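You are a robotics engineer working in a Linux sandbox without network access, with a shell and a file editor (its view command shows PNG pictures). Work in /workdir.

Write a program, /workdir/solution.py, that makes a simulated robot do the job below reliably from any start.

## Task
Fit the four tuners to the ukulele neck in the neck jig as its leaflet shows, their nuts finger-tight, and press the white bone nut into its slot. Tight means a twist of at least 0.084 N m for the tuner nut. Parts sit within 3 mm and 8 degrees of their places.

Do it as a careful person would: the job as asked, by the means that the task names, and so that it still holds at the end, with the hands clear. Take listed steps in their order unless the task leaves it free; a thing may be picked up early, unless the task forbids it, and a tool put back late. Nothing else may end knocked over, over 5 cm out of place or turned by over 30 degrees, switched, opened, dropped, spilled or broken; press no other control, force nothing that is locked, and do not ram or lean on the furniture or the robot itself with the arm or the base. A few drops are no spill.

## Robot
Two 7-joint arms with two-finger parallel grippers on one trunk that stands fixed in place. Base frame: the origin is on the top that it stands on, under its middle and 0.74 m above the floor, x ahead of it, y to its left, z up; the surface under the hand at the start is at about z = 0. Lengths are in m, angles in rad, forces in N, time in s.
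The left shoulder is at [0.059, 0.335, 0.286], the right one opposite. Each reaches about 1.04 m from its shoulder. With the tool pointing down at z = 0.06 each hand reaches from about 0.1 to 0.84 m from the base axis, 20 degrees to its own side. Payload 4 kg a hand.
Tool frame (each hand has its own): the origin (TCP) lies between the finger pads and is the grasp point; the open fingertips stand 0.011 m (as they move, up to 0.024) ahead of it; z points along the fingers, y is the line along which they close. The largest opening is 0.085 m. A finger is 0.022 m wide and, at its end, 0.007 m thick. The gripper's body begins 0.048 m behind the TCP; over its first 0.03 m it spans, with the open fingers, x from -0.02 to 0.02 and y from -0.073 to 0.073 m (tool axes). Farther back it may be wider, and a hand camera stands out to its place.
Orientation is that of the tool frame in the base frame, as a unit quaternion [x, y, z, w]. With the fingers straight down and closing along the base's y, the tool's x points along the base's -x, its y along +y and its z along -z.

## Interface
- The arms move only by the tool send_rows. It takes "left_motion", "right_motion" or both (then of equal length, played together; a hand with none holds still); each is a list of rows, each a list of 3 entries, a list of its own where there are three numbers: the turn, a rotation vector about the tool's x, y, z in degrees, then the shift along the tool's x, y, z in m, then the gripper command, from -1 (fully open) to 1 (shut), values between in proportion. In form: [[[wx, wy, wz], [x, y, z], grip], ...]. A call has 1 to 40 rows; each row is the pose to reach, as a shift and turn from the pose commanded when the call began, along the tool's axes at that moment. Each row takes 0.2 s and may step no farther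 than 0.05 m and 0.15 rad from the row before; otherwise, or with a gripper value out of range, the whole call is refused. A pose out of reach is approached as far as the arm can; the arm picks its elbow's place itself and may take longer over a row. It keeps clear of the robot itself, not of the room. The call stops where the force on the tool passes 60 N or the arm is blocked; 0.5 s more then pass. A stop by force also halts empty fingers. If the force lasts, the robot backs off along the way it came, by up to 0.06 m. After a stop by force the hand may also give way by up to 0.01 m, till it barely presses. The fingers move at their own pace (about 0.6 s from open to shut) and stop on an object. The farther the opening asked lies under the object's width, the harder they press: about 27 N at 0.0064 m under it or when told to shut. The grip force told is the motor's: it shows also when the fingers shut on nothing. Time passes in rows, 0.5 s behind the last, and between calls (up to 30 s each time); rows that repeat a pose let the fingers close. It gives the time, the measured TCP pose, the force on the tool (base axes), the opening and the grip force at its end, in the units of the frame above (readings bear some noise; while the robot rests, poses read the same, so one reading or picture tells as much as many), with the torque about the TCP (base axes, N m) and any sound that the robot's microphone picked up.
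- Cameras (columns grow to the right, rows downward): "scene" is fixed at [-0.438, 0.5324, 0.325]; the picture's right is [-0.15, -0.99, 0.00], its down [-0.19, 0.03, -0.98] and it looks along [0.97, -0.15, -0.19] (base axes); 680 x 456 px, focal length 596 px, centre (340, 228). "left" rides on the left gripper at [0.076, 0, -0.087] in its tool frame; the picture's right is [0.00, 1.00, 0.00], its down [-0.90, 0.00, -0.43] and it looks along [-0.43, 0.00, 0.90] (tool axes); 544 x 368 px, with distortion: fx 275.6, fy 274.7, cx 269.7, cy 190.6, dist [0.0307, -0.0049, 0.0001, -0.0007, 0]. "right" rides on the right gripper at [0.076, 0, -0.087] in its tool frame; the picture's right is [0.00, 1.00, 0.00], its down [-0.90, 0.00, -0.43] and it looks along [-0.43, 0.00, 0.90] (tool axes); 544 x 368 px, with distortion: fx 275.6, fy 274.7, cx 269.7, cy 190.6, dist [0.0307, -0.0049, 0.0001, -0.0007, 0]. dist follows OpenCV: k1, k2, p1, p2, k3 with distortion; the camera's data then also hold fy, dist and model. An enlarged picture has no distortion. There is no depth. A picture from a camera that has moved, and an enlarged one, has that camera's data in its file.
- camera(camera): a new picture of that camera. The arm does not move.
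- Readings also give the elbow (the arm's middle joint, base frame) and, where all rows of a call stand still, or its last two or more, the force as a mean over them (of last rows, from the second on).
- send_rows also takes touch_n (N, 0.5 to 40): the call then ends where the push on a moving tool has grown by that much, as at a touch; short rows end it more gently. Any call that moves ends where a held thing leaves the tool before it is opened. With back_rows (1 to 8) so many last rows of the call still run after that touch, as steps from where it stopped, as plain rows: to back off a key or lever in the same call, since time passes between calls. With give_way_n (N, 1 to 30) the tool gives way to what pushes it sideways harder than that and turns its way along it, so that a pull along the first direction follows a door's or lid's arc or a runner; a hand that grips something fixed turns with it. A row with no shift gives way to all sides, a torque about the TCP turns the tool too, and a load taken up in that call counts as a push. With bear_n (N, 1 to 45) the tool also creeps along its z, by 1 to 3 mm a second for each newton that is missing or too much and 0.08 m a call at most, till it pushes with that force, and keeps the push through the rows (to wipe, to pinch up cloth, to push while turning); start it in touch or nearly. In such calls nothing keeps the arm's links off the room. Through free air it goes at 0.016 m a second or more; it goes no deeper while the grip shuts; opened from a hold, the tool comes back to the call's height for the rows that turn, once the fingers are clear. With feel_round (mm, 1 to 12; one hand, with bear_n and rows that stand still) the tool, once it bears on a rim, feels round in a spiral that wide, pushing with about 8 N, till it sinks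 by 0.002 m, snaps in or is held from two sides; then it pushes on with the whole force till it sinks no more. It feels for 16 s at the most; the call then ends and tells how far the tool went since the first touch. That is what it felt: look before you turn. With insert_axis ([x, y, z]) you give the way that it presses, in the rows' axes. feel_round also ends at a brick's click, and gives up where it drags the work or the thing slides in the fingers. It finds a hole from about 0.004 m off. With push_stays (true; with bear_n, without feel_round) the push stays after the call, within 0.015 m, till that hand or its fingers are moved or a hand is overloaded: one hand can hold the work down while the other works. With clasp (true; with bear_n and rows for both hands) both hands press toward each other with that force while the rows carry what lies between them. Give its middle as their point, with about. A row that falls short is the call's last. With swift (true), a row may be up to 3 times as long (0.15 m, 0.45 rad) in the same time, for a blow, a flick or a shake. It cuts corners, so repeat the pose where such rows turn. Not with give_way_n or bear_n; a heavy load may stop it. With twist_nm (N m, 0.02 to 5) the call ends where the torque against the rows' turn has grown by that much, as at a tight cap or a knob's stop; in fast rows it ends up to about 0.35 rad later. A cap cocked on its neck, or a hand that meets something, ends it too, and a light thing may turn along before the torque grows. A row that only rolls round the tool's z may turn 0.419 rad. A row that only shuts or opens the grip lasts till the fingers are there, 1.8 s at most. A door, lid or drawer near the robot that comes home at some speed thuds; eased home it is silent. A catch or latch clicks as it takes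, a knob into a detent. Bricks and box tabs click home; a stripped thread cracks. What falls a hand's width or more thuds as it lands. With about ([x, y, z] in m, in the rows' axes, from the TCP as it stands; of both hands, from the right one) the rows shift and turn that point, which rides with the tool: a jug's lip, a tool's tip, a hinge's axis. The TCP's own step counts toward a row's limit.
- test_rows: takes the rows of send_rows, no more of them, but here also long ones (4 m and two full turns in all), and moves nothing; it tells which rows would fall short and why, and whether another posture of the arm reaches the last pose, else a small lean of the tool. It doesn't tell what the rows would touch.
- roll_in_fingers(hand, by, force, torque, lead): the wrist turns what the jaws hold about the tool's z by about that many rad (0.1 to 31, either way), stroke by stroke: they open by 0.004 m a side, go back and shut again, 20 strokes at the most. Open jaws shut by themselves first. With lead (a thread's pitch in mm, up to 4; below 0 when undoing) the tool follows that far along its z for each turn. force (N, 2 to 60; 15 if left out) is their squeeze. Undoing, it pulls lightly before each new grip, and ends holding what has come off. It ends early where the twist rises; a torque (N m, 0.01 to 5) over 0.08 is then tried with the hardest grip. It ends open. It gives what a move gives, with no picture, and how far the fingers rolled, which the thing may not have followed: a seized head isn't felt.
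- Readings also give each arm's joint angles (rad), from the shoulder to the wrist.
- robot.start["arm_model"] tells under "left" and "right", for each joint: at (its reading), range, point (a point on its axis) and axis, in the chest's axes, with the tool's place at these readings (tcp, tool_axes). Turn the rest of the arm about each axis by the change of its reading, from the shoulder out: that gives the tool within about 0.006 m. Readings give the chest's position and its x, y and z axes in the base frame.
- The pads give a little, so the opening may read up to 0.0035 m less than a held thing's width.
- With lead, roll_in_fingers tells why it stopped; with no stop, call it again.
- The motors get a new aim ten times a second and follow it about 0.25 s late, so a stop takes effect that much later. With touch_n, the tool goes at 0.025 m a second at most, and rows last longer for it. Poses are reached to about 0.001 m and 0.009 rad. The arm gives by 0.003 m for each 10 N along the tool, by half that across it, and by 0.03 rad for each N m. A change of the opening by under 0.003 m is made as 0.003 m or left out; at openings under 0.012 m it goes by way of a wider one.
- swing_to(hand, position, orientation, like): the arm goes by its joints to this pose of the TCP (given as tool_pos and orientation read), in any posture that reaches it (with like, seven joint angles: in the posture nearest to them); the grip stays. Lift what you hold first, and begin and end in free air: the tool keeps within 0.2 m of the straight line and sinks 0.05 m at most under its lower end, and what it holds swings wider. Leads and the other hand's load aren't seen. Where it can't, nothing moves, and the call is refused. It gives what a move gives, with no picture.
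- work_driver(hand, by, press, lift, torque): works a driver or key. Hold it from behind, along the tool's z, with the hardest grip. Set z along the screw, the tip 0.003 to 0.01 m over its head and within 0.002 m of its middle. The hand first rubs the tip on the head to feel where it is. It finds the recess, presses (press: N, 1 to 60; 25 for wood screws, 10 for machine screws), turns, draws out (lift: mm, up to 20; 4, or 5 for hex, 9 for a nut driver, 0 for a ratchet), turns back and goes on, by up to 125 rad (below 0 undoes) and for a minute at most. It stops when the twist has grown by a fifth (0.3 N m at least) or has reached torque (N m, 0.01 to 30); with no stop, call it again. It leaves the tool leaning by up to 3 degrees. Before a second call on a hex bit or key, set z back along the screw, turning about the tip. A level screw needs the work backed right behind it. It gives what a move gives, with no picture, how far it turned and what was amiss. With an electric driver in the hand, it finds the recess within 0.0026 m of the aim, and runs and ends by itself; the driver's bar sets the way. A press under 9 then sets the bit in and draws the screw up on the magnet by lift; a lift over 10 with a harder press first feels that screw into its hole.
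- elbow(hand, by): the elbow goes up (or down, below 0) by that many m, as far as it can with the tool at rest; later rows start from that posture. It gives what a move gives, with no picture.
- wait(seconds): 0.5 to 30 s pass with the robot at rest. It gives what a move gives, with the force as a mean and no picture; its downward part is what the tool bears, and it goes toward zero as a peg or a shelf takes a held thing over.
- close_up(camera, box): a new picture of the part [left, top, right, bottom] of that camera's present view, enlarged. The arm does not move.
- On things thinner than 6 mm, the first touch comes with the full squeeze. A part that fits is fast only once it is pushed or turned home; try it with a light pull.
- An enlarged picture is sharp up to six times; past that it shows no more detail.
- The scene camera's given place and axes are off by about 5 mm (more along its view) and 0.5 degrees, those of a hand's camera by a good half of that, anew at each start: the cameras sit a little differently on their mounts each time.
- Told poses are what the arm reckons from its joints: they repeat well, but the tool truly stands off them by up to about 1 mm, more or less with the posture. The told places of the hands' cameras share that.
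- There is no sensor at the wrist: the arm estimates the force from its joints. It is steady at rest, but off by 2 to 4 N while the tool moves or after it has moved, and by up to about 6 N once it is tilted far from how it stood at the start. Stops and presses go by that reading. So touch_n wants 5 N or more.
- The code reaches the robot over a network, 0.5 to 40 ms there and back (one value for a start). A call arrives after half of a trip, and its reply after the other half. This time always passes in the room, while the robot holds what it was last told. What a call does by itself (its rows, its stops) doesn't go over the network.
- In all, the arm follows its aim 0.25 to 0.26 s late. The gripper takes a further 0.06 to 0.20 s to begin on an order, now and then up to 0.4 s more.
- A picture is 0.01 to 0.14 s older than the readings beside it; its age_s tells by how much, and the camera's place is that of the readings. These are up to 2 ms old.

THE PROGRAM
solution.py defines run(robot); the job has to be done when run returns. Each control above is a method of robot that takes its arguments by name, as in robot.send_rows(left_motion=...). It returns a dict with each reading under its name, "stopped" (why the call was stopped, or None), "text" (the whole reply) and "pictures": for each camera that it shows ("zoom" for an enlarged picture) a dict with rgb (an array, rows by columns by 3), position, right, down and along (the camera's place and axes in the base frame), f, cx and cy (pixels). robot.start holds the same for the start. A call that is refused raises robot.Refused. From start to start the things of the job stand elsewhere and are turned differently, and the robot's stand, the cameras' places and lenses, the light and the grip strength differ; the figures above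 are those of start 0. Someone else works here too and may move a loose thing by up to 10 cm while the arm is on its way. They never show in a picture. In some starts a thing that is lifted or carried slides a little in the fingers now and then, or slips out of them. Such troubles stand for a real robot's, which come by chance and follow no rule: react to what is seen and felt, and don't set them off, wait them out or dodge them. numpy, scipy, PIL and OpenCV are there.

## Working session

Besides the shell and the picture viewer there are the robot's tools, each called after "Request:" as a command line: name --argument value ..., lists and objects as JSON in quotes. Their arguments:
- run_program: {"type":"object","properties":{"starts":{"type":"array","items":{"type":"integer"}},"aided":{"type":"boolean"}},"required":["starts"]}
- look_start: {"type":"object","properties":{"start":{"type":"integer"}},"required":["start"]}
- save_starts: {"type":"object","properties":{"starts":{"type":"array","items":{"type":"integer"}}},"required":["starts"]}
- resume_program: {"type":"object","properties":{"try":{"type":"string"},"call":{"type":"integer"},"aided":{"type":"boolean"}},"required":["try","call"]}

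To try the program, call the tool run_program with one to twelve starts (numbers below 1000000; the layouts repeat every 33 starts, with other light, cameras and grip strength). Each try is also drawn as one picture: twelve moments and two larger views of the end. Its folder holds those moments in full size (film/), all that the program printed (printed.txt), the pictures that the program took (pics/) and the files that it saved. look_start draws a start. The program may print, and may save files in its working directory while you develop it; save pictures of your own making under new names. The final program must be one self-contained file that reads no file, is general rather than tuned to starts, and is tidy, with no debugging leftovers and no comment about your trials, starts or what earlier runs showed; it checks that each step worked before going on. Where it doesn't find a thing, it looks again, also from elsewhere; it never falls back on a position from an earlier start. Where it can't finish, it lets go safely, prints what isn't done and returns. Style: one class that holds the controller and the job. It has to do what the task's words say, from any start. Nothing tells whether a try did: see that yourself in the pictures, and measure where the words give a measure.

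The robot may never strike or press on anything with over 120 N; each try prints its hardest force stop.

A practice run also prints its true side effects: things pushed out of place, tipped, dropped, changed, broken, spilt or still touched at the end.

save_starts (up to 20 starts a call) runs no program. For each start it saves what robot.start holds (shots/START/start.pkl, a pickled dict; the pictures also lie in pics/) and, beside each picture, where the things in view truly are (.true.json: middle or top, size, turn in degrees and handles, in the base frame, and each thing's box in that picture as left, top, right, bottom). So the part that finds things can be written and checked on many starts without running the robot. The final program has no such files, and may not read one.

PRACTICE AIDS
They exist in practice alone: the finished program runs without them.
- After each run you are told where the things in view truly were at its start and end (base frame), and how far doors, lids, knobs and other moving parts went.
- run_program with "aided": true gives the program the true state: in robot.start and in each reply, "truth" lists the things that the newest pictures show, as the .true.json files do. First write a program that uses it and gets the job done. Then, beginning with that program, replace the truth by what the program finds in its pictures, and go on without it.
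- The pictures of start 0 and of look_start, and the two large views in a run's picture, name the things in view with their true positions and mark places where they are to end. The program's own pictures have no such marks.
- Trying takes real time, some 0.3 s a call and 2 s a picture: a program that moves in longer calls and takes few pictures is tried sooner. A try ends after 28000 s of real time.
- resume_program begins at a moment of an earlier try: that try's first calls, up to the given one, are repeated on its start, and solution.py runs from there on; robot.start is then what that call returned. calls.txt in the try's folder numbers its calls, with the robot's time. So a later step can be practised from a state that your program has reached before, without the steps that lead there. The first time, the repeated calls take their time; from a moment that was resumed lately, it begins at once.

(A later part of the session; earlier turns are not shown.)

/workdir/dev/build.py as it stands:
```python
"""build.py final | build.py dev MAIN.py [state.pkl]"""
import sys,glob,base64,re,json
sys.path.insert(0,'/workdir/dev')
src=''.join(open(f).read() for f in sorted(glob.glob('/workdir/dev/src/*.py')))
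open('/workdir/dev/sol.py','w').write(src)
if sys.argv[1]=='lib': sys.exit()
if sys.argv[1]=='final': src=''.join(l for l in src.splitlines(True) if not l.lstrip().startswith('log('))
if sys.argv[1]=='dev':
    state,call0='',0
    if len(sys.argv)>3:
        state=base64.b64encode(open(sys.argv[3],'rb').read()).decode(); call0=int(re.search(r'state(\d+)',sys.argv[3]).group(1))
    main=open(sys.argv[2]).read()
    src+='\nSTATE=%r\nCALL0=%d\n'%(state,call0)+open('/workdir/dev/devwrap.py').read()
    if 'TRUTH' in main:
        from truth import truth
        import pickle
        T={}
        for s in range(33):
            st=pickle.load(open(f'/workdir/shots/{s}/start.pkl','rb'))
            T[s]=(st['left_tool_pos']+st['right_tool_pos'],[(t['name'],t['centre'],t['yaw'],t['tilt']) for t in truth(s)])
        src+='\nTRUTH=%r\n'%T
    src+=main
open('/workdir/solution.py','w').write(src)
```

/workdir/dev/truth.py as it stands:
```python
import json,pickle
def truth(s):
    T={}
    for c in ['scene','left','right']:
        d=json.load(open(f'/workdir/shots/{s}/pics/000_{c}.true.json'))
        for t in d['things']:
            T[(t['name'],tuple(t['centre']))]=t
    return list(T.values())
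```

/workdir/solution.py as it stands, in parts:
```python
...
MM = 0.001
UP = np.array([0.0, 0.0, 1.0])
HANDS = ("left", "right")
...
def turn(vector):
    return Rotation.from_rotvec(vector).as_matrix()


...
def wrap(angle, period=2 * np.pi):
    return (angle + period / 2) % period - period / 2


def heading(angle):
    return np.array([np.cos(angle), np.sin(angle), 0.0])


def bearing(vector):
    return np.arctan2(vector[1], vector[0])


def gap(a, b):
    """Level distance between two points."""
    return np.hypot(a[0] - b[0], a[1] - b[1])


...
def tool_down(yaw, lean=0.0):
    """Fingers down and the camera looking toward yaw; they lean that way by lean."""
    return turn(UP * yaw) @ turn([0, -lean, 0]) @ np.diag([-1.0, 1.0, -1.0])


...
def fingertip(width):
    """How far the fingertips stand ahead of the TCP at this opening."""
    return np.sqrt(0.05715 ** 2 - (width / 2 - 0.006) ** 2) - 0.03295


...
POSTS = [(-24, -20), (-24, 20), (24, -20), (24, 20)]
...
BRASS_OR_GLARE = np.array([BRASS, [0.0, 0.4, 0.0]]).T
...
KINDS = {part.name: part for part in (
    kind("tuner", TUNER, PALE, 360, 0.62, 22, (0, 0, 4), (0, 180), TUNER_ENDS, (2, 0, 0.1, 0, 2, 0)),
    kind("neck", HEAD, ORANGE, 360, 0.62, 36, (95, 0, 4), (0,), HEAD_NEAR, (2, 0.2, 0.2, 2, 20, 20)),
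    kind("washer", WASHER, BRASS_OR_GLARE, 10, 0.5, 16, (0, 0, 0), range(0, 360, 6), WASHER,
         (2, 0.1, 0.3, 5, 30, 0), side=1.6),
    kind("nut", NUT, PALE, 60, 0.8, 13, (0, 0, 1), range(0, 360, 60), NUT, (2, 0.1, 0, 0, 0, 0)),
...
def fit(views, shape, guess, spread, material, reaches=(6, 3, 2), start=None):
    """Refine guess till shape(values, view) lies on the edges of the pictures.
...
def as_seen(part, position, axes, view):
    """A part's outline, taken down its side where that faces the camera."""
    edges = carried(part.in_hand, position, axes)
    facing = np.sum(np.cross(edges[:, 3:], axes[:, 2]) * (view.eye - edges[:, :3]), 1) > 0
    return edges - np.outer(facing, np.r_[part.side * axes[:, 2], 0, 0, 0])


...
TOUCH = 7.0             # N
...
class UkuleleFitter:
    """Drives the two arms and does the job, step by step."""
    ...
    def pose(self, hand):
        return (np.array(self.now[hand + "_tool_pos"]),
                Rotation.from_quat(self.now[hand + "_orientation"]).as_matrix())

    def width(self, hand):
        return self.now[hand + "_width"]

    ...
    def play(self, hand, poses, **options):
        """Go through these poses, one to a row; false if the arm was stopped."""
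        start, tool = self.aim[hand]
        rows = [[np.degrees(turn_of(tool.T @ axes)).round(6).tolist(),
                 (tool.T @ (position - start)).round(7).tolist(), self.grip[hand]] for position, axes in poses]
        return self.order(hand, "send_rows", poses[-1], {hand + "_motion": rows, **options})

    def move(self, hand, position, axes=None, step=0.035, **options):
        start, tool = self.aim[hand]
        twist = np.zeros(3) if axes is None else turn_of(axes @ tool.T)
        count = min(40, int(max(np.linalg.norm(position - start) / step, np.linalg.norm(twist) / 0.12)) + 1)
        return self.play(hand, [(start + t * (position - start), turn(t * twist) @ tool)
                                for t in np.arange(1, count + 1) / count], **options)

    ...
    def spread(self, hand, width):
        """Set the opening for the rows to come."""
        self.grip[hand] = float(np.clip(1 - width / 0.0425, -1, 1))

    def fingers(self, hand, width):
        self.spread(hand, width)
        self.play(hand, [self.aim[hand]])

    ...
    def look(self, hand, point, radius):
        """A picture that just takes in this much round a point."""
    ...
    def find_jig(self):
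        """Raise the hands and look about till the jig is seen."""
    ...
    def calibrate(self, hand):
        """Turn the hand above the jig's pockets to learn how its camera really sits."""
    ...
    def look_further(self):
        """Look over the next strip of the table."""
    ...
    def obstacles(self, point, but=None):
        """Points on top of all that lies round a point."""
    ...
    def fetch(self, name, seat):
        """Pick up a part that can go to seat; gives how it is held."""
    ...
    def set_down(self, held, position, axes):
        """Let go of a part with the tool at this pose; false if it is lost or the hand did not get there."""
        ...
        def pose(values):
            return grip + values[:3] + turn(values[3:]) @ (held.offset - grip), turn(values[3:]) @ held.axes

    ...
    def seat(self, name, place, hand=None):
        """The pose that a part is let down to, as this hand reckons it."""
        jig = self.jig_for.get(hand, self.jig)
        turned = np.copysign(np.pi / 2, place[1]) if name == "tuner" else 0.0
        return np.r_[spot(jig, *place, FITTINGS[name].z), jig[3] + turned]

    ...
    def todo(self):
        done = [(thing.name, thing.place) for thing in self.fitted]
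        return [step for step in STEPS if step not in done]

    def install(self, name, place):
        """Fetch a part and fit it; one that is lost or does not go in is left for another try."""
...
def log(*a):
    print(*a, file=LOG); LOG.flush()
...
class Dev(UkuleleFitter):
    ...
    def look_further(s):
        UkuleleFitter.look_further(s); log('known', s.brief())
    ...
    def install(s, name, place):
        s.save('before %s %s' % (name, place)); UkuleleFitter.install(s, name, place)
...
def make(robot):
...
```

```bash
cd /workdir; cat > dev/m11.py <<'E'
# ways to pick a flat washer off the table
def run(robot):
    d = make(robot)
    try: trials(d, robot)
    except Exception: log(traceback.format_exc()); raise
def trials(d, robot):
    d.find_jig()
    for hand in reversed(HANDS):
        if gap(d.shoulder[hand], d.jig) < 0.68: d.calibrate(hand)
    for _ in range(3): d.look_further()
    for k in range(4): d.install(*d.todo()[0])
    held = d.fetch('washer', d.seat('washer', POSTS[0])); h = held.hand
    home = max(d.vacated, key=lambda p: min(0.07, gap(d.obstacles(p).T, p).min()) - 0.2 * abs(gap(p, d.shoulder[h]) - 0.42)) * [1, 1, 0]
    out = bearing(home - d.shoulder[h]); base = out + np.pi - 0.6
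    axes = tool_down(base); p = home - axes @ held.offset; p[2] = fingertip(0.016) + 0.001
    d.set_down(held, p, axes)
    S = SimpleNamespace(near=home, yaw=0)
    def truth():
        v = UkuleleFitter.look(d, h, S.near, 0.04)
        return v, min((t for t in d.robot.truth if 'washer' in t['name']), key=lambda t: gap(t['centre'], S.near))
    def locate():
        v, t = truth(); S.yaw = t['yaw']
        val, sh = fit([v], lambda p, view: as_seen(KINDS['washer'], np.r_[p, 0], np.eye(3), view), t['centre'][:2], [0.002] * 2, BRASS_OR_GLARE, (8, 4, 2))
        S.near = np.r_[val, 0]; return t
    Dev.snap = UkuleleFitter.snap
    k = int(round(abs(robot.start['left_tool_pos'][0] * 1e4))); log('KEY', k, home, h)
    for name, lean, off, press, widths, wiggle in VARIANTS:
      res = []
      for phase in PHASES:
        d.spread(h, 0.05); d.move(h, np.r_[S.near[:2], 0.07], tool_down(base, -min(lean, 0.3))); t = locate()
        if 5 < t['tilt'] < 175 or t['centre'][2] > 0.002 or gap(S.near, home) > 0.08: log('RESULT gone', t); return
        yaw = base + wrap(np.radians(S.yaw + phase) - base, np.pi / 4)
        axes = tool_down(yaw, -lean)
        corner = S.near + off * MM * heading(yaw)
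        position = corner - axes @ [-0.011, 0, fingertip(0.016)]
        d.spread(h, 0.025); d.move(h, position + 0.03 * UP, axes); d.move(h, position + 0.004 * UP)
        d.move(h, position - 0.0025 * UP, step=0.002, touch_n=TOUCH)
        z0 = d.pose(h)[0][2]
        if press is not None:
            d.move(h, d.pose(h)[0] + 0.003 * UP); d.aim[h] = d.pose(h)
            d.move(h, np.r_[position[:2], z0 + press * MM], axes)
        z1 = d.pose(h)[0][2]; ws = []
        for w in widths: d.fingers(h, w); ws.append(round(d.width(h) * 1000, 1))
        if wiggle:
            p0, a0 = d.aim[h]
            for a in wiggle:
                R = turn(UP * np.radians(a)); d.move(h, S.near + R @ (p0 - S.near), R @ a0); ws.append(round(d.width(h) * 1000, 1))
        rise = d.pose(h)[0][2] - z1
        d.move(h, d.aim[h][0] + 0.007 * UP); w1 = d.width(h); ok = ''
        if w1 > 0.0138:
            d.fingers(h, 0); d.play(h, [d.aim[h]] * 12); ok = 'L' if d.width(h) > 0.013 else 'l'
        log('TRIAL', name, phase, 'z1-z0 %.1f' % ((z1 - z0) * 1000), ws, 'rise %.1f' % (rise * 1000), ok, w1, d.width(h))
        res.append('%g:%s' % (phase, ok or ('^' if rise > 0.0009 else '-')))
        if ok == 'L':
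            back = (home - S.near); back *= min(1, 0.03 / (1e-9 + np.linalg.norm(back))); S.near = S.near + back
            d.move(h, d.aim[h][0] + back); d.move(h, np.r_[d.aim[h][0][:2], z0 + 0.0005])
        d.fingers(h, 0.03); d.aim[h] = d.pose(h); d.move(h, d.aim[h][0] + 0.03 * UP)
      log('RESULT', name, ' '.join(res))
PHASES = (0, 8, 15, 22.5, 30, 37)
G = (0.019, 0.013)
VARIANTS = [('flat nopress', 0, 11, 0.3, G, ()), ('flat corner', 0, 0, None, G, ()), ('flat corner2', 0, 2.5, None, G, ()), ('.35 nopress', 0.35, 0, 0.3, G, ()),
  ('.35 base', 0.35, 1, None, G, ()), ('.35 wiggle', 0.35, 1, None, (0.019, 0.0145), (-20, 20)), ('.35 wiggle13', 0.35, 1, None, G, (-20, 20)),
  ('.6 o2.5', 0.6, 2, None, G, ()), ('.9 o0', 0.9, 0, None, G, ()), ('1.1 o-2', 1.1, -2, None, G, ()), ('1.25 o-3', 1.25, -3, None, G, ()), ('1.25 o0', 1.25, 0, None, G, ()),
  ('.35 o-2', 0.35, -2, None, G, ()), ('.35 hard', 0.35, 1, None, (0.019, 0), ()), ('.2 o0', 0.2, 0, None, G, ())]
E
python3 dev/build.py dev dev/m11.py; python3 -m py_compile solution.py
```

```text
(no output)
```

Request:
run_program --starts '[36,63]' --aided true

```text
start 36: the program ran to its end; ended at 1295 s after 1155 calls; force stops 0; side effects: none; picture: runs/030_start36/film.png
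truly, at the start (base frame, m): ukulele neck middle [0.734, 0.398, 0.011], turned -134.0 degrees; ukulele tuner middle [0.59, 0.139, 0.021], turned -126.0 degrees; brass tuner washer middle [0.538, 0.256, 0.015], turned -136.0 degrees; ukulele tuner middle [0.341, 0.151, 0.021], turned -122.0 degrees; brass tuner washer middle [0.513, 0.225, 0.015], turned -138.0 degrees; ukulele tuner middle [0.469, 0.279, 0.021], turned -90.0 degrees; brass tuner washer middle [0.481, 0.198, 0.015], turned -135.0 degrees; ukulele tuner middle [0.583, 0.224, 0.021], turned 165.0 degrees; brass tuner washer middle [0.448, 0.175, 0.015], turned -132.0 degrees; tuner nut middle [0.427, 0.558, 0.003], turned 13.0 degrees; tuner nut middle [0.438, 0.475, 0.003], turned -98.0 degrees; tuner nut middle [0.297, 0.343, 0.003], turned 72.0 degrees; tuner nut middle [0.395, 0.085, 0.003], turned -61.0 degrees; white bone nut middle [0.479, 0.118, 0.005], turned 13.0 degrees; maple spacer middle [0.291, 0.062, 0.016], turned -135.0 degrees; cream slug coil middle [0.307, -0.011, 0.006], turned -135.0 degrees
truly, at the end (base frame, m): ukulele neck middle [0.734, 0.398, 0.011], turned -134.0 degrees; ukulele tuner middle [0.567, 0.443, 0.033], turned 45.0 degrees; brass tuner washer middle [0.538, 0.256, 0.015], turned -136.0 degrees; ukulele tuner middle [0.533, 0.408, 0.033], turned 46.0 degrees; brass tuner washer middle [0.513, 0.225, 0.015], turned -138.0 degrees; ukulele tuner middle [0.612, 0.397, 0.033], turned -135.0 degrees; brass tuner washer middle [0.457, 0.28, 0.001], turned 137.0 degrees; ukulele tuner middle [0.579, 0.363, 0.033], turned -135.0 degrees; brass tuner washer middle [0.448, 0.175, 0.015], turned -132.0 degrees; tuner nut middle [0.427, 0.558, 0.003], turned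 13.0 degrees; tuner nut middle [0.438, 0.475, 0.003], turned -98.0 degrees; tuner nut middle [0.297, 0.343, 0.003], turned 72.0 degrees; tuner nut middle [0.395, 0.085, 0.003], turned -61.0 degrees; white bone nut middle [0.479, 0.118, 0.005], turned 13.0 degrees; bar magnet middle [0.262, 0.092, 0.016], turned -135.0 degrees; maple spacer middle [0.291, 0.062, 0.016], turned -135.0 degrees

start 63: the program ran to its end; ended at 1308 s after 1134 calls; force stops 0; side effects: none; picture: runs/030_start63/film.png
truly, at the start (base frame, m): ukulele neck middle [0.44, 0.295, 0.011], turned -89.0 degrees; ukulele tuner middle [0.171, -0.078, 0.021], turned 70.0 degrees; brass tuner washer middle [0.403, -0.04, 0.015], turned -91.0 degrees; ukulele tuner middle [0.193, 0.032, 0.021], turned 120.0 degrees; brass tuner washer middle [0.403, -0.08, 0.015], turned -98.0 degrees; ukulele tuner middle [0.337, -0.03, 0.021], turned 26.0 degrees; brass tuner washer middle [0.4, -0.12, 0.015], turned -90.0 degrees; ukulele tuner middle [0.161, 0.206, 0.021], turned 60.0 degrees; brass tuner washer middle [0.389, -0.172, 0.007], turned -98.0 degrees; tuner nut middle [0.277, -0.217, 0.003], turned -23.0 degrees; tuner nut middle [0.246, -0.116, 0.003], turned -54.0 degrees; tuner nut middle [0.481, -0.146, 0.003], turned 84.0 degrees; tuner nut middle [0.474, -0.244, 0.003], turned -66.0 degrees; white bone nut middle [0.514, -0.207, 0.005], turned -163.0 degrees; maple spacer middle [0.362, -0.35, 0.016], turned -90.0 degrees; cream slug coil middle [0.425, -0.39, 0.006], turned -90.0 degrees
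truly, at the end (base frame, m): ukulele neck middle [0.44, 0.295, 0.011], turned -89.0 degrees; ukulele tuner middle [0.288, 0.067, 0.033], turned 90.0 degrees; brass tuner washer middle [0.203, 0.039, 0.001], turned 138.0 degrees; ukulele tuner middle [0.352, 0.066, 0.033], turned -89.0 degrees; brass tuner washer middle [0.403, -0.08, 0.015], turned -98.0 degrees; ukulele tuner middle [0.352, 0.114, 0.033], turned -90.0 degrees; brass tuner washer middle [0.4, -0.12, 0.015], turned -90.0 degrees; ukulele tuner middle [0.288, 0.114, 0.033], turned 91.0 degrees; brass tuner washer middle [0.389, -0.172, 0.007], turned -98.0 degrees; tuner nut middle [0.277, -0.217, 0.003], turned -23.0 degrees; tuner nut middle [0.246, -0.116, 0.003], turned -54.0 degrees; tuner nut middle [0.481, -0.146, 0.003], turned 84.0 degrees; tuner nut middle [0.474, -0.244, 0.003], turned -66.0 degrees; white bone nut middle [0.514, -0.207, 0.005], turned -163.0 degrees; tuner leaflet middle [0.615, 0.103, 0.133], turned -90.0 degrees; bar magnet middle [0.32, -0.35, 0.016], turned -90.0 degrees
```

```bash
cd /workdir; for s in 36 63; do grep RESULT runs/030_start$s/log.txt | cut -c1-150; done; grep TRIAL runs/030_start63/log.txt | cut -c7-100 | awk 'NR<=12 || (NR>30 && NR<=42) || (NR>54 && NR<=72)'
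```

```text
RESULT flat nopress 0:- 8:- 15:- 22.5:- 30:- 37:-
RESULT flat corner 0:^ 8:^ 15:^ 22.5:^ 30:^ 37:-
RESULT flat corner2 0:^ 8:^ 15:^ 22.5:^ 30:^ 37:^
RESULT .35 nopress 0:^ 8:^ 15:- 22.5:L 30:- 37:-
RESULT .35 base 0:^ 8:- 15:l 22.5:L 30:L 37:-
RESULT .35 wiggle 0:l 8:- 15:L 22.5:L 30:l 37:L
RESULT .35 wiggle13 0:L 8:^ 15:L 22.5:L 30:L 37:L
RESULT .6 o2.5 0:- 8:- 15:L 22.5:l 30:- 37:-
RESULT .9 o0 0:- 8:l 15:- 22.5:L 30:l 37:-
RESULT 1.1 o-2 0:l 8:l 15:L 22.5:L 30:L 37:-
RESULT 1.25 o-3 0:- 8:^ 15:^ 22.5:- 30:- 37:-
RESULT 1.25 o0 0:- 8:- 15:- 22.5:- 30:- 37:-
RESULT .35 o-2 0:- 8:- 15:- 22.5:L 30:- 37:-
RESULT .35 hard 0:^ 8:- 15:L 22.5:L 30:^ 37:^
RESULT .2 o0 0:^ 8:- 15:^ 22.5:L 30:^ 37:-
RESULT flat nopress 0:^ 8:- 15:- 22.5:- 30:- 37:^
RESULT flat corner 0:l 8:^ 15:^ 22.5:^ 30:^ 37:^
RESULT flat corner2 0:^ 8:^ 15:^ 22.5:^ 30:^ 37:^
RESULT .35 nopress 0:- 8:- 15:- 22.5:L 30:L 37:-
RESULT .35 base 0:^ 8:^ 15:- 22.5:L 30:L 37:^
RESULT .35 wiggle 0:- 8:L 15:l 22.5:l 30:L 37:l
RESULT .35 wiggle13 0:^ 8:L 15:L 22.5:L 30:^ 37:L
RESULT .6 o2.5 0:- 8:- 15:- 22.5:L 30:- 37:-
RESULT .9 o0 0:- 8:- 15:- 22.5:- 30:- 37:l
RESULT 1.1 o-2 0:- 8:- 15:- 22.5:- 30:- 37:-
RESULT 1.25 o-3 0:- 8:- 15:- 22.5:- 30:- 37:-
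RESULT 1.25 o0 0:- 8:- 15:- 22.5:- 30:- 37:-
RESULT .35 o-2 0:- 8:- 15:l 22.5:L 30:- 37:-
RESULT .35 hard 0:- 8:- 15:L 22.5:L 30:^ 37:^
RESULT .2 o0 0:- 8:^ 15:^ 22.5:L 30:^ 37:-
flat nopress 0 z1-z0 0.0 [18.7, 12.9] rise 1.7  0.0129 0.0129
flat nopress 8 z1-z0 0.8 [18.7, 12.9] rise 0.7  0.0129 0.0129
flat nopress 15 z1-z0 0.9 [18.7, 12.9] rise 0.8  0.0129 0.0129
flat nopress 22.5 z1-z0 1.0 [18.7, 12.9] rise 0.6  0.0129 0.0129
flat nopress 30 z1-z0 0.9 [18.7, 13.3] rise 0.6  0.0129 0.0129
flat nopress 37 z1-z0 -0.1 [19.1, 13.3] rise 1.6  0.0133 0.0133
flat corner 0 z1-z0 0.0 [19.5, 10.9] rise 1.7 l 0.014 0.0
flat corner 8 z1-z0 0.0 [19.1, 12.5] rise 1.7  0.0125 0.0125
flat corner 15 z1-z0 0.0 [19.9, 13.7] rise 1.1  0.0133 0.0133
flat corner 22.5 z1-z0 0.0 [19.1, 13.7] rise 1.2  0.0133 0.0133
flat corner 30 z1-z0 0.0 [17.2, 11.3] rise 1.8  0.0113 0.0113
flat corner 37 z1-z0 0.0 [19.1, 12.9] rise 1.7  0.0129 0.0129
.35 wiggle 0 z1-z0 0.0 [19.1, 15.6, 14.8, 13.7] rise 0.3  0.0133 0.0133
.35 wiggle 8 z1-z0 0.0 [17.5, 15.2, 14.8, 14.8] rise 0.6 L 0.0148 0.0144
.35 wiggle 15 z1-z0 0.0 [17.5, 14.8, 14.8, 14.8] rise 0.5 l 0.0148 0.0
.35 wiggle 22.5 z1-z0 0.0 [18.7, 14.8, 14.8, 14.8] rise 0.3 l 0.0148 0.0
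.35 wiggle 30 z1-z0 0.0 [17.2, 14.8, 14.4, 14.8] rise 0.3 L 0.0148 0.0144
.35 wiggle 37 z1-z0 0.0 [17.5, 15.2, 14.8, 14.8] rise 0.3 l 0.0148 0.0
.35 wiggle13 0 z1-z0 0.0 [17.5, 15.6, 12.9, 12.9] rise 1.3  0.0129 0.0129
.35 wiggle13 8 z1-z0 0.0 [17.5, 14.8, 14.8, 14.8] rise 0.6 L 0.0148 0.0144
.35 wiggle13 15 z1-z0 0.0 [18.7, 14.8, 14.8, 14.8] rise 0.3 L 0.0148 0.0148
.35 wiggle13 22.5 z1-z0 0.0 [17.2, 14.8, 14.8, 14.4] rise 0.3 L 0.0144 0.0144
.35 wiggle13 30 z1-z0 0.0 [19.9, 12.9, 12.9, 12.9] rise 1.3  0.0129 0.0129
.35 wiggle13 37 z1-z0 0.0 [19.5, 14.4, 14.4, 14.8] rise 0.2 L 0.0144 0.0144
1.1 o-2 0 z1-z0 0.0 [18.7, 12.9] rise 0.2  0.0129 0.0129
1.1 o-2 8 z1-z0 0.0 [18.7, 12.9] rise 0.0  0.0129 0.0129
1.1 o-2 15 z1-z0 0.0 [18.7, 12.9] rise -0.1  0.0129 0.0129
1.1 o-2 22.5 z1-z0 0.0 [18.7, 12.9] rise -0.1  0.0129 0.0129
1.1 o-2 30 z1-z0 0.0 [18.7, 12.9] rise 0.0  0.0129 0.0129
1.1 o-2 37 z1-z0 0.0 [19.1, 12.9] rise 0.2  0.0133 0.0133
1.25 o-3 0 z1-z0 0.0 [19.1, 13.3] rise 0.2  0.0133 0.0133
1.25 o-3 8 z1-z0 0.0 [19.1, 13.3] rise -0.1  0.0133 0.0133
1.25 o-3 15 z1-z0 0.0 [19.1, 13.3] rise -0.1  0.0133 0.0133
1.25 o-3 22.5 z1-z0 0.0 [19.1, 13.3] rise -0.1  0.0133 0.0133
1.25 o-3 30 z1-z0 0.0 [19.1, 13.3] rise -0.1  0.0133 0.0133
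1.25 o-3 37 z1-z0 0.0 [19.1, 13.3] rise 0.3  0.0133 0.0133
1.25 o0 0 z1-z0 0.0 [19.1, 13.3] rise 0.2  0.0133 0.0133
1.25 o0 8 z1-z0 0.0 [19.1, 13.3] rise -0.1  0.0133 0.0133
1.25 o0 15 z1-z0 0.0 [19.1, 13.3] rise 0.0  0.0133 0.0133
1.25 o0 22.5 z1-z0 0.0 [19.1, 13.3] rise -0.1  0.0133 0.0133
1.25 o0 30 z1-z0 0.0 [19.1, 13.3] rise 0.4  0.0133 0.0133
1.25 o0 37 z1-z0 0.0 [19.1, 13.3] rise 0.3  0.0133 0.0133
```

```bash
cd /workdir; python3 - <<'E'
s=open('dev/m11.py').read()
a=s.index("        for w in widths:"); b=s.index("        rise = d.pose")
s=s[:a]+'''        p0, a0 = d.aim[h]
        for op in widths:
            if op[1] is not None: d.spread(h, op[1] * MM)
            if op[0] is None: d.play(h, [d.aim[h]])
            else:
                R = turn(UP * np.radians(op[0])); d.move(h, S.near + R @ (p0 - S.near), R @ a0)
            ws.append(round(d.width(h) * 1000, 1))
'''+s[b:]
s=s[:s.index("PHASES = (")]+'''PHASES = (0, 6, 12, 22.5, 33, 39)
N = None
def V(name, ops, lean=0.35, off=1): return (name, lean, off, None, ops, ())
VARIANTS = [V('15 w20 12', [(N, 19), (N, 15), (-20, N), (20, N), (N, 12)]),
  V('14.5 w20 11.5', [(N, 19), (N, 14.5), (-20, N), (20, N), (0, N), (N, 11.5)]),
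  V('turn13', [(-20, 19), (20, 13), (-20, N)]),
  V('14 w20', [(N, 19), (N, 14), (-20, N), (20, N)]),
  V('14 w20 hard', [(N, 19), (N, 14), (-20, N), (20, N), (N, 0)]),
  V('14 w12', [(N, 19), (N, 14), (-12, N), (12, N)]),
  V('14 w20 o0', [(N, 19), (N, 14), (-20, N), (20, N)], off=0),
  V('14 w20 o2', [(N, 19), (N, 14), (-20, N), (20, N)], off=2),
  V('14 w20 .5', [(N, 19), (N, 14), (-20, N), (20, N)], lean=0.55, off=0.5),
  V('14 w20 .2', [(N, 19), (N, 14), (-20, N), (20, N)], lean=0.22),
  V('direct14 w20', [(N, 14), (-20, N), (20, N)]),
  V('14 w30', [(N, 19), (N, 14), (-30, N), (30, N)])]
'''
open('dev/m11.py','w').write(s)
E
python3 dev/build.py dev dev/m11.py; python3 -m py_compile solution.py
```

```text
(no output)
```

Request:
run_program --starts '[36,63,59]' --aided true

```text
start 36: the program ran to its end; ended at 1366 s after 1170 calls; force stops 0; side effects: none; picture: runs/031_start36/film.png
truly, at the start (base frame, m): ukulele neck middle [0.734, 0.398, 0.011], turned -134.0 degrees; ukulele tuner middle [0.59, 0.139, 0.021], turned -126.0 degrees; brass tuner washer middle [0.538, 0.256, 0.015], turned -136.0 degrees; ukulele tuner middle [0.341, 0.151, 0.021], turned -122.0 degrees; brass tuner washer middle [0.513, 0.225, 0.015], turned -138.0 degrees; ukulele tuner middle [0.469, 0.279, 0.021], turned -90.0 degrees; brass tuner washer middle [0.481, 0.198, 0.015], turned -135.0 degrees; ukulele tuner middle [0.583, 0.224, 0.021], turned 165.0 degrees; brass tuner washer middle [0.448, 0.175, 0.015], turned -132.0 degrees; tuner nut middle [0.427, 0.558, 0.003], turned 13.0 degrees; tuner nut middle [0.438, 0.475, 0.003], turned -98.0 degrees; tuner nut middle [0.297, 0.343, 0.003], turned 72.0 degrees; tuner nut middle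 [0.395, 0.085, 0.003], turned -61.0 degrees; white bone nut middle [0.479, 0.118, 0.005], turned 13.0 degrees; maple spacer middle [0.291, 0.062, 0.016], turned -135.0 degrees; cream slug coil middle [0.307, -0.011, 0.006], turned -135.0 degrees
truly, at the end (base frame, m): ukulele neck middle [0.734, 0.398, 0.011], turned -134.0 degrees; ukulele tuner middle [0.567, 0.442, 0.033], turned 45.0 degrees; brass tuner washer middle [0.538, 0.256, 0.015], turned -136.0 degrees; ukulele tuner middle [0.533, 0.409, 0.033], turned 45.0 degrees; brass tuner washer middle [0.513, 0.225, 0.015], turned -138.0 degrees; ukulele tuner middle [0.612, 0.397, 0.033], turned -135.0 degrees; brass tuner washer middle [0.458, 0.285, 0.001], turned 138.0 degrees; ukulele tuner middle [0.579, 0.364, 0.033], turned -135.0 degrees; brass tuner washer middle [0.448, 0.175, 0.015], turned -132.0 degrees; tuner nut middle [0.427, 0.558, 0.003], turned 13.0 degrees; tuner nut middle [0.438, 0.475, 0.003], turned -98.0 degrees; tuner nut middle [0.297, 0.343, 0.003], turned 72.0 degrees; tuner nut middle [0.395, 0.085, 0.003], turned -61.0 degrees; white bone nut middle [0.479, 0.118, 0.005], turned 13.0 degrees; bar magnet middle [0.262, 0.092, 0.016], turned -135.0 degrees; maple spacer middle [0.291, 0.062, 0.016], turned -135.0 degrees

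start 63: the program ran to its end; ended at 1427 s after 1155 calls; force stops 0; side effects: none; picture: runs/031_start63/film.png
truly, at the start (base frame, m): ukulele neck middle [0.44, 0.295, 0.011], turned -89.0 degrees; ukulele tuner middle [0.171, -0.078, 0.021], turned 70.0 degrees; brass tuner washer middle [0.403, -0.04, 0.015], turned -91.0 degrees; ukulele tuner middle [0.193, 0.032, 0.021], turned 120.0 degrees; brass tuner washer middle [0.403, -0.08, 0.015], turned -98.0 degrees; ukulele tuner middle [0.337, -0.03, 0.021], turned 26.0 degrees; brass tuner washer middle [0.4, -0.12, 0.015], turned -90.0 degrees; ukulele tuner middle [0.161, 0.206, 0.021], turned 60.0 degrees; brass tuner washer middle [0.389, -0.172, 0.007], turned -98.0 degrees; tuner nut middle [0.277, -0.217, 0.003], turned -23.0 degrees; tuner nut middle [0.246, -0.116, 0.003], turned -54.0 degrees; tuner nut middle [0.481, -0.146, 0.003], turned 84.0 degrees; tuner nut middle [0.474, -0.244, 0.003], turned -66.0 degrees; white bone nut middle [0.514, -0.207, 0.005], turned -163.0 degrees; maple spacer middle [0.362, -0.35, 0.016], turned -90.0 degrees; cream slug coil middle [0.425, -0.39, 0.006], turned -90.0 degrees
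truly, at the end (base frame, m): ukulele neck middle [0.44, 0.295, 0.011], turned -89.0 degrees; ukulele tuner middle [0.287, 0.066, 0.033], turned 90.0 degrees; brass tuner washer middle [0.203, 0.038, 0.001], turned -17.0 degrees; ukulele tuner middle [0.352, 0.067, 0.033], turned -90.0 degrees; brass tuner washer middle [0.403, -0.08, 0.015], turned -98.0 degrees; ukulele tuner middle [0.352, 0.114, 0.033], turned -90.0 degrees; brass tuner washer middle [0.4, -0.12, 0.015], turned -90.0 degrees; ukulele tuner middle [0.288, 0.114, 0.033], turned 90.0 degrees; brass tuner washer middle [0.389, -0.172, 0.007], turned -98.0 degrees; tuner nut middle [0.277, -0.217, 0.003], turned -23.0 degrees; tuner nut middle [0.246, -0.116, 0.003], turned -54.0 degrees; tuner nut middle [0.481, -0.146, 0.003], turned 84.0 degrees; tuner nut middle [0.474, -0.244, 0.003], turned -66.0 degrees; white bone nut middle [0.514, -0.207, 0.005], turned -163.0 degrees; tuner leaflet middle [0.615, 0.103, 0.133], turned -90.0 degrees; bar magnet middle [0.32, -0.35, 0.016], turned -90.0 degrees

start 59: the program ran to its end; ended at 1456 s after 1176 calls; force stops 0; side effects: none; picture: runs/031_start59/film.png
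truly, at the start (base frame, m): ukulele neck middle [0.444, 0.18, 0.011], turned -86.0 degrees; ukulele tuner middle [0.14, -0.167, 0.021], turned -24.0 degrees; brass tuner washer middle [0.4, -0.14, 0.015], turned -90.0 degrees; ukulele tuner middle [0.199, -0.239, 0.021], turned -99.0 degrees; brass tuner washer middle [0.402, -0.18, 0.015], turned -85.0 degrees; ukulele tuner middle [0.233, -0.36, 0.021], turned -167.0 degrees; brass tuner washer middle [0.4, -0.22, 0.015], turned -90.0 degrees; ukulele tuner middle [0.276, -0.221, 0.021], turned 2.0 degrees; brass tuner washer middle [0.402, -0.259, 0.015], turned -79.0 degrees; tuner nut middle [0.494, -0.259, 0.003], turned 3.0 degrees; tuner nut middle [0.24, 0.048, 0.003], turned -10.0 degrees; tuner nut middle [0.176, -0.048, 0.003], turned 106.0 degrees; tuner nut middle [0.312, -0.2, 0.003], turned -29.0 degrees; white bone nut middle [0.296, -0.129, 0.005], turned 178.0 degrees; tuner leaflet middle [0.622, 0.016, 0.133], turned -88.0 degrees; pickup leaflet middle [0.629, -0.6, 0.133], turned -90.0 degrees
truly, at the end (base frame, m): ukulele neck middle [0.444, 0.18, 0.011], turned -86.0 degrees; ukulele tuner middle [0.352, -0.034, 0.033], turned -90.0 degrees; brass tuner washer middle [0.141, -0.178, 0.001], turned 56.0 degrees; ukulele tuner middle [0.288, -0.033, 0.033], turned 90.0 degrees; brass tuner washer middle [0.402, -0.18, 0.015], turned -85.0 degrees; ukulele tuner middle [0.288, 0.014, 0.033], turned 90.0 degrees; brass tuner washer middle [0.4, -0.22, 0.015], turned -90.0 degrees; ukulele tuner middle [0.352, 0.014, 0.033], turned -90.0 degrees; brass tuner washer middle [0.402, -0.259, 0.015], turned -79.0 degrees; tuner nut middle [0.494, -0.259, 0.003], turned 3.0 degrees; tuner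 nut middle [0.24, 0.048, 0.003], turned -10.0 degrees; tuner nut middle [0.312, -0.2, 0.003], turned -29.0 degrees; white bone nut middle [0.296, -0.129, 0.005], turned 178.0 degrees; maple spacer middle [0.278, -0.45, 0.016], turned -90.0 degrees; bar magnet middle [0.32, -0.45, 0.016], turned -90.0 degrees; maple spacer middle [0.362, -0.45, 0.016], turned -90.0 degrees
```

```bash
cd /workdir; python3 - <<'E'
import glob,re,collections
R=collections.OrderedDict()
for f in sorted(glob.glob('runs/031*/log.txt')):
    for l in open(f):
        if l.startswith('RESULT'):
            m=re.match(r'RESULT (.*?) 0:',l)
            if m: R.setdefault(m.group(1),[]).append(''.join(re.findall(r':(.)',l)))
            else: print(l[:100])
for k,v in R.items(): print('%-16s'%k,' '.join(v),''.join(v).count('L'))
E
grep -h TRIAL runs/031_start*/log.txt | grep -v " L " | cut -c7-110 | sed 's/z1-z0 0.0//' | sort | head -50
```

```text
15 w20 12        -LlL-L ^-^^Ll --^l^L 5
14.5 w20 11.5    --LLLL --LLLL --LL-- 10
turn13           L--llL L-^LLL LL^LL- 10
14 w20           -lLLLl lLlLlL LLLLLL 12
14 w20 hard      ^-LLLL ^^LLLL -L^LL^ 11
14 w12           -LLLLl lllLlL --LLl- 8
14 w20 o0        --LLLL -lLLlL -LlLLL 11
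14 w20 o2        ---lLl l-lLLl l-llll 3
14 w20 .5        -LLLLL lLlLll -LlLL- 10
14 w20 .2        -^LLLL lll-ll l-LLLL 8
direct14 w20     llLlLl lLlLLl lllLLl 7
14 w30           l-LLLl llLLll ---LLl 7
14 w12 0  [17.5, 15.6, 14.8, 13.7] rise 0.3  0.0137 0.0137
14 w12 0  [18.0, 15.3, 14.4, 13.2] rise 0.5  0.0132 0.0132
14 w12 0  [18.8, 13.2, 12.3, 12.3] rise 0.5 l 0.0151 0.0
14 w12 12  [18.8, 13.7, 14.3, 14.0] rise 0.3 l 0.014 0.0
14 w12 33  [18.7, 14.0, 14.0, 14.0] rise 0.4 l 0.014 0.0
14 w12 33  [19.3, 14.8, 14.8, 14.8] rise 0.6 l 0.0148 0.0
14 w12 39  [17.2, 14.8, 14.8, 14.0] rise 0.3  0.0133 0.0133
14 w12 39  [18.3, 14.7, 14.7, 14.7] rise 0.5 l 0.0147 0.0
14 w12 6  [18.7, 14.4, 14.4, 13.7] rise 0.1  0.0137 0.0137
14 w12 6  [18.8, 14.0, 14.0, 14.0] rise 1.3 l 0.014 0.0
14 w20 .2 0  [17.9, 15.2, 14.8, 14.8] rise 0.4 l 0.0148 0.0
14 w20 .2 0  [18.0, 13.5, 14.1, 14.1] rise 0.3  0.0135 0.0135
14 w20 .2 0  [19.6, 11.5, 14.3, 14.3] rise 1.4 l 0.0143 0.0
14 w20 .2 12  [18.8, 14.8, 14.3, 14.3] rise 0.2 l 0.0143 0.0
14 w20 .2 22.5  [18.5, 14.3, 14.3, 12.9] rise 0.9  0.0123 0.0123
14 w20 .2 33  [16.5, 14.8, 14.3, 14.3] rise 0.5 l 0.0143 0.0
14 w20 .2 39  [18.8, 14.8, 14.8, 14.8] rise 0.2 l 0.0148 0.0
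14 w20 .2 6  [17.5, 15.2, 15.2, 13.7] rise 0.4  0.0137 0.0137
14 w20 .2 6  [18.0, 13.5, 14.1, 13.5] rise 1.4  0.0135 0.0135
14 w20 .2 6  [19.3, 14.8, 14.8, 14.8] rise 0.2 l 0.0148 0.0
14 w20 .5 0  [18.3, 14.4, 13.2, 13.2] rise 0.6  0.0132 0.0132
14 w20 .5 0  [19.1, 13.7, 12.5, 13.7] rise 0.3  0.0133 0.0133
14 w20 .5 0  [19.3, 14.8, 14.8, 14.3] rise 0.1 l 0.0143 0.0
14 w20 .5 12  [17.2, 14.8, 14.8, 14.8] rise 0.4 l 0.0148 0.0
14 w20 .5 12  [19.3, 14.8, 14.8, 14.8] rise 0.3 l 0.0148 0.0
14 w20 .5 33  [18.8, 14.8, 14.8, 14.8] rise 0.2 l 0.0148 0.0
14 w20 .5 39  [17.5, 14.8, 14.0, 12.9] rise 0.4  0.0129 0.0129
14 w20 .5 39  [18.8, 14.0, 14.0, 14.0] rise 0.1 l 0.014 0.0
14 w20 0  [18.0, 14.7, 14.4, 13.2] rise 0.4  0.0129 0.0129
14 w20 0  [18.5, 13.7, 14.8, 12.3] rise 0.6 l 0.0151 0.0
14 w20 12  [19.3, 12.3, 14.8, 14.8] rise 0.4 l 0.0143 0.0
14 w20 33  [18.8, 14.8, 14.8, 14.8] rise 0.3 l 0.0143 0.0
14 w20 39  [19.2, 14.1, 14.4, 14.4] rise 0.4 l 0.0144 0.0
14 w20 6  [18.9, 14.4, 14.1, 14.1] rise 0.2 l 0.0141 0.0
14 w20 hard 0  [18.0, 15.3, 14.4, 13.2, 0.0] rise 1.3  0.0 0.0
14 w20 hard 0  [18.3, 14.0, 14.4, 14.0, 0.0] rise 0.9  0.0 0.0
14 w20 hard 0  [18.8, 13.2, 6.4, 14.3, 0.0] rise 1.0  0.0 0.0
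14 w20 hard 12  [19.1, 14.4, 14.4, 14.0, 0.4] rise 1.4  0.0 0.0
14 w20 hard 39  [17.2, 14.4, 14.0, 14.4, 0.0] rise 1.2  0.0 0.0
14 w20 hard 6  [18.0, 15.3, 14.7, 14.7, 2.7] rise -0.1  0.0027 0.0027
14 w20 hard 6  [19.3, 14.8, 14.8, 14.8, 2.8] rise 1.3  0.0 0.0
14 w20 o0 0  [17.9, 14.8, 13.3, 12.9] rise 0.4  0.0133 0.0133
14 w20 o0 0  [18.3, 14.4, 14.1, 12.3] rise 0.4  0.0123 0.0123
14 w20 o0 0  [18.5, 12.3, 12.3, 12.3] rise 0.7  0.0123 0.0123
14 w20 o0 12  [19.9, 14.4, 13.3, 14.8] rise 0.5 l 0.0152 0.0
14 w20 o0 33  [18.8, 14.8, 14.8, 14.8] rise 0.6 l 0.0148 0.0
14 w20 o0 6  [18.9, 14.4, 14.1, 13.5] rise 0.4  0.0135 0.0135
14 w20 o0 6  [19.6, 11.5, 11.5, 12.0] rise 1.3 l 0.0143 0.0
14 w20 o2 0  [17.9, 14.8, 14.0, 14.0] rise 0.3 l 0.014 0.0
14 w20 o2 0  [19.2, 14.4, 14.4, 13.2] rise 0.3  0.0132 0.0132
```

```bash
cd /workdir; python3 dev/an.py runs/024* runs/028* | sed -E 's/\|[0-9]+([a-zN]) /\1 /g' | cut -c1-420
```

```text
024_start35 t 566.6 Lx3 t felt t felt t t felt N w w w w n n n n b feltx2 |297end
024_start37 t 915.3 Lx3 t felt t t felt t feltx2 BACK#102 N w w w w miss gone Lx6 LOST#264 missx3 n n n n b BACK#414 BACK#449 BACK#484 BACK#519 |548end
024_start40 t 668.3 Lx3 t t t felt t felt N w w w w n n miss n n gone b BACK#308 BACK#343 BACK#378 felt |402end
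024_start45 t 765.8 Lx3 t t gone t t N w w w w missx2 n n n n b |341end
024_start47 t 586.3 Lx3 t t gone t felt t feltx2 N w refx3 w w w n n n n refx25 |338end BACK#338 refx3
024_start48 t 534.9 Lx3 t felt t t t felt N w w w w n n n n b |293end
024_start49 t 941.9 Lx3 t felt t felt t t felt N w w w w n n n n b |308end
024_start53 t 691.5 Lx3 t felt t felt t LOST#71 BACK#74 t BACK#115 felt N w w w w missx4 n n n LOST#336 BACK#339 n Lx11 |391end
024_start55 t 851.1 Lx3 t felt t t t Lx90 |357end
024_start58 t 553.9 Lx3 t felt t t t N w refx3 w w w n n n n b BACK#304 |327end
024_start64 t 464.9 Lx3 t t BACK#69 LOST#70 t missx7 refx3 missx4 Lx3 missx6 refx3 miss |230end
024_start65 t 418.4 Lx3 t t t felt t felt BACK#100 BACK#124 felt BACK#149 felt BACK#174 BACK#198 |202end
028_start36 t 1258.9 Lx3 t felt t t t N w w w w n n n n b |324end
028_start41 t 1302.4 Lx3 t t t t felt N w w w w n n n n b |333end
028_start44 t 1317.6 Lx3 t t felt t felt t felt N w w w w n n n n b felt |335end
028_start46 t 1284.0 Lx3 t felt t t t felt N w w w w n L n n n b |332end
028_start50 t 637.7 Lx3 t t felt t LOST#70 miss t LOST#93 miss gone LOST#106 miss gone LOST#119 miss <right tuner False (array([ 0.2252, -0.0779,  0.    ]), 0)> <right tuner False (array([ 0.2257, -0.079 ,  0.    ]), 0)> <right tuner False (array([ 0.2256, -0.0801,  0.    ]), 0)> <right tuner False (array([ 0.2254, -0.0807,  0.    ]), 0)> <right tuner False (array([ 0.225 , -0.0803,  0.    ]), 0)> <right tuner False 
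028_start51 t 1407.4 Lx3 t felt t t felt t felt N w Lx5 w w w n n n n b felt |354end
028_start52 t 1018.8 Lx3 t felt t felt t LOST#74 miss gone <right tuner True (array([ 0.3951, -0.3045,  0.    ]), 0)> <right tuner True (array([ 0.4108, -0.2769,  0.    ]), 0)> felt t <right tuner False (array([ 0.3951, -0.3045,  0.    ]), 4)> feltx2 BACK#185 felt N w w w LOST#297 BACK#297 missx2 |594end
028_start54 t 1492.0 Lx3 t t felt t felt t felt N w miss w w w miss gone Lx6 missx3 n n n n b |438end
028_start59 t 1332.9 Lx3 t t felt t t gone N w w w w n n n n miss b |342end
028_start60 t 1379.8 Lx3 t t t t miss felt N w w w w n n n n b |356end
028_start62 t 652.6 ref Lx3 t t t t <right tuner False (array([ 0.2699, -0.2373,  0.    ]), 3)> felt N w w w w LOST#249 BACK#249 Lx21 |315end
028_start63 t 1377.8 Lx3 t felt t felt t t felt N w w w w n n n n b felt |338end
```

```bash
cd /workdir; ls runs/029_start59/v04[89]*.pkl runs/029_start59/v05[0-3]*.pkl | tr '\n' ' '; grep -E "^#(48[5-9]|49[0-5]) |^washer|LOOKED|^pinpoint" runs/029_start59/log.txt | tail -22 | cut -c1-200 | sed 's/q\[[^]]*\]//' | grep -v send_; python3 dev/util.py 3 0.75 runs/029_start59/v0487* runs/029_start59/v0490* runs/029_start59/v0492* runs/029_start59/v0495* runs/029_start63/v0482* runs/029_start63/v0549*
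```

```text
runs/029_start59/v0487_look_round.pkl runs/029_start59/v0490_pinpoint_washer.pkl runs/029_start59/v0492_pinpoint_washer.pkl runs/029_start59/v0495_look_round.pkl runs/029_start59/v0497_look_further.pkl runs/029_start59/v0498_look_further.pkl runs/029_start59/v0500_look_further.pkl runs/029_start59/v0501_look_further.pkl runs/029_start59/v0503_look_further.pkl runs/029_start59/v0504_look_further.pkl runs/029_start59/v0506_look_further.pkl runs/029_start59/v0507_look_further.pkl runs/029_start59/v0509_look_further.pkl runs/029_start59/v0510_look_further.pkl runs/029_start59/v0512_look_further.pkl runs/029_start59/v0513_look_further.pkl runs/029_start59/v0515_look_further.pkl runs/029_start59/v0516_look_further.pkl runs/029_start59/v0518_look_further.pkl runs/029_start59/v0519_look_further.pkl runs/029_start59/v0522_pinpoint_washer.pkl runs/029_start59/v0524_pinpoint_washer.pkl runs/029_start59/v0528_pinpoint_washer.pkl runs/029_start59/v0530_pinpoint_washer.pkl runs/029_start59/v0533_look_round.pkl runs/029_start59/v0535_look_further.pkl runs/029_start59/v0536_look_further.pkl runs/029_start59/v0538_look_further.pkl runs/029_start59/v0539_look_further.pkl #487 picture v0487_look_round
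LOOKED ROUND nu:0.95(0.176,-0.049,0) nu:0.97(0.239,0.047,0) bo:0.95(0.297,-0.130,0) nu:0.92(0.313,-0.200,0) nu:0.97(0.494,-0.259,0) wa:0.98(0.235,-0.009,0) nu:0.83(0.239,-0.005,0) wa:0.97(0.224,0.026,
#489 t774.5 swing l n0  p[0.2338, -0.0084, 0.0915] F[0.1, 0.9, -0.2] T w0.0703 f0  
#490 picture v0490_pinpoint_washer
#492 picture v0492_pinpoint_washer
pinpoint washer False [ 0.2348 -0.0085  0.     -0.     -0.      0.    ] [ 0.2348 -0.0085  0.     -0.     -0.      0.    ] 
#495 picture v0495_look_round
LOOKED ROUND nu:0.95(0.176,-0.048,0) nu:0.96(0.240,0.047,0) bo:0.95(0.295,-0.130,0) nu:0.92(0.313,-0.200,0) nu:0.97(0.494,-0.259,0) nu:0.83(0.239,-0.005,0) wa:0.97(0.224,0.026,7)
washer 0.5 [ 0.3486  0.0469  0.0041  0.      0.4701 -0.5216]
pinpoint washer True [0.3512 0.048  0.015  0.    ] [ 0.3491  0.0472  0.0052  0.      0.4701 -0.5216] 
washer 0.34 [ 0.3549  0.0433 -0.0055 -0.     -0.6676  0.006 ]
pinpoint washer False [ 0.3491  0.0472  0.0052  0.      0.4701 -0.5216] [ 0.3492  0.0402  0.005  -0.     -0.6676  0.006 ] 
LOOKED ROUND nu:0.96(0.177,-0.048,0) nu:0.96(0.240,0.048,0) bo:0.94(0.296,-0.130,0) nu:0.95(0.311,-0.199,0) nu:0.92(0.493,-0.258,0) nu:0.83(0.239,-0.005,0)
washer 0.5 [ 0.351   0.044   0.0035  0.      0.3801 -0.4522]
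pinpoint washer False [0.3512 0.0478 0.015  0.    ] [ 0.3514  0.0443  0.0045  0.      0.3801 -0.4522] 
LOOKED ROUND nu:0.93(0.177,-0.048,0) nu:0.97(0.240,0.049,0) bo:0.94(0.296,-0.129,0) nu:0.96(0.312,-0.200,0) nu:0.92(0.494,-0.259,0) nu:0.83(0.239,-0.005,0)
```

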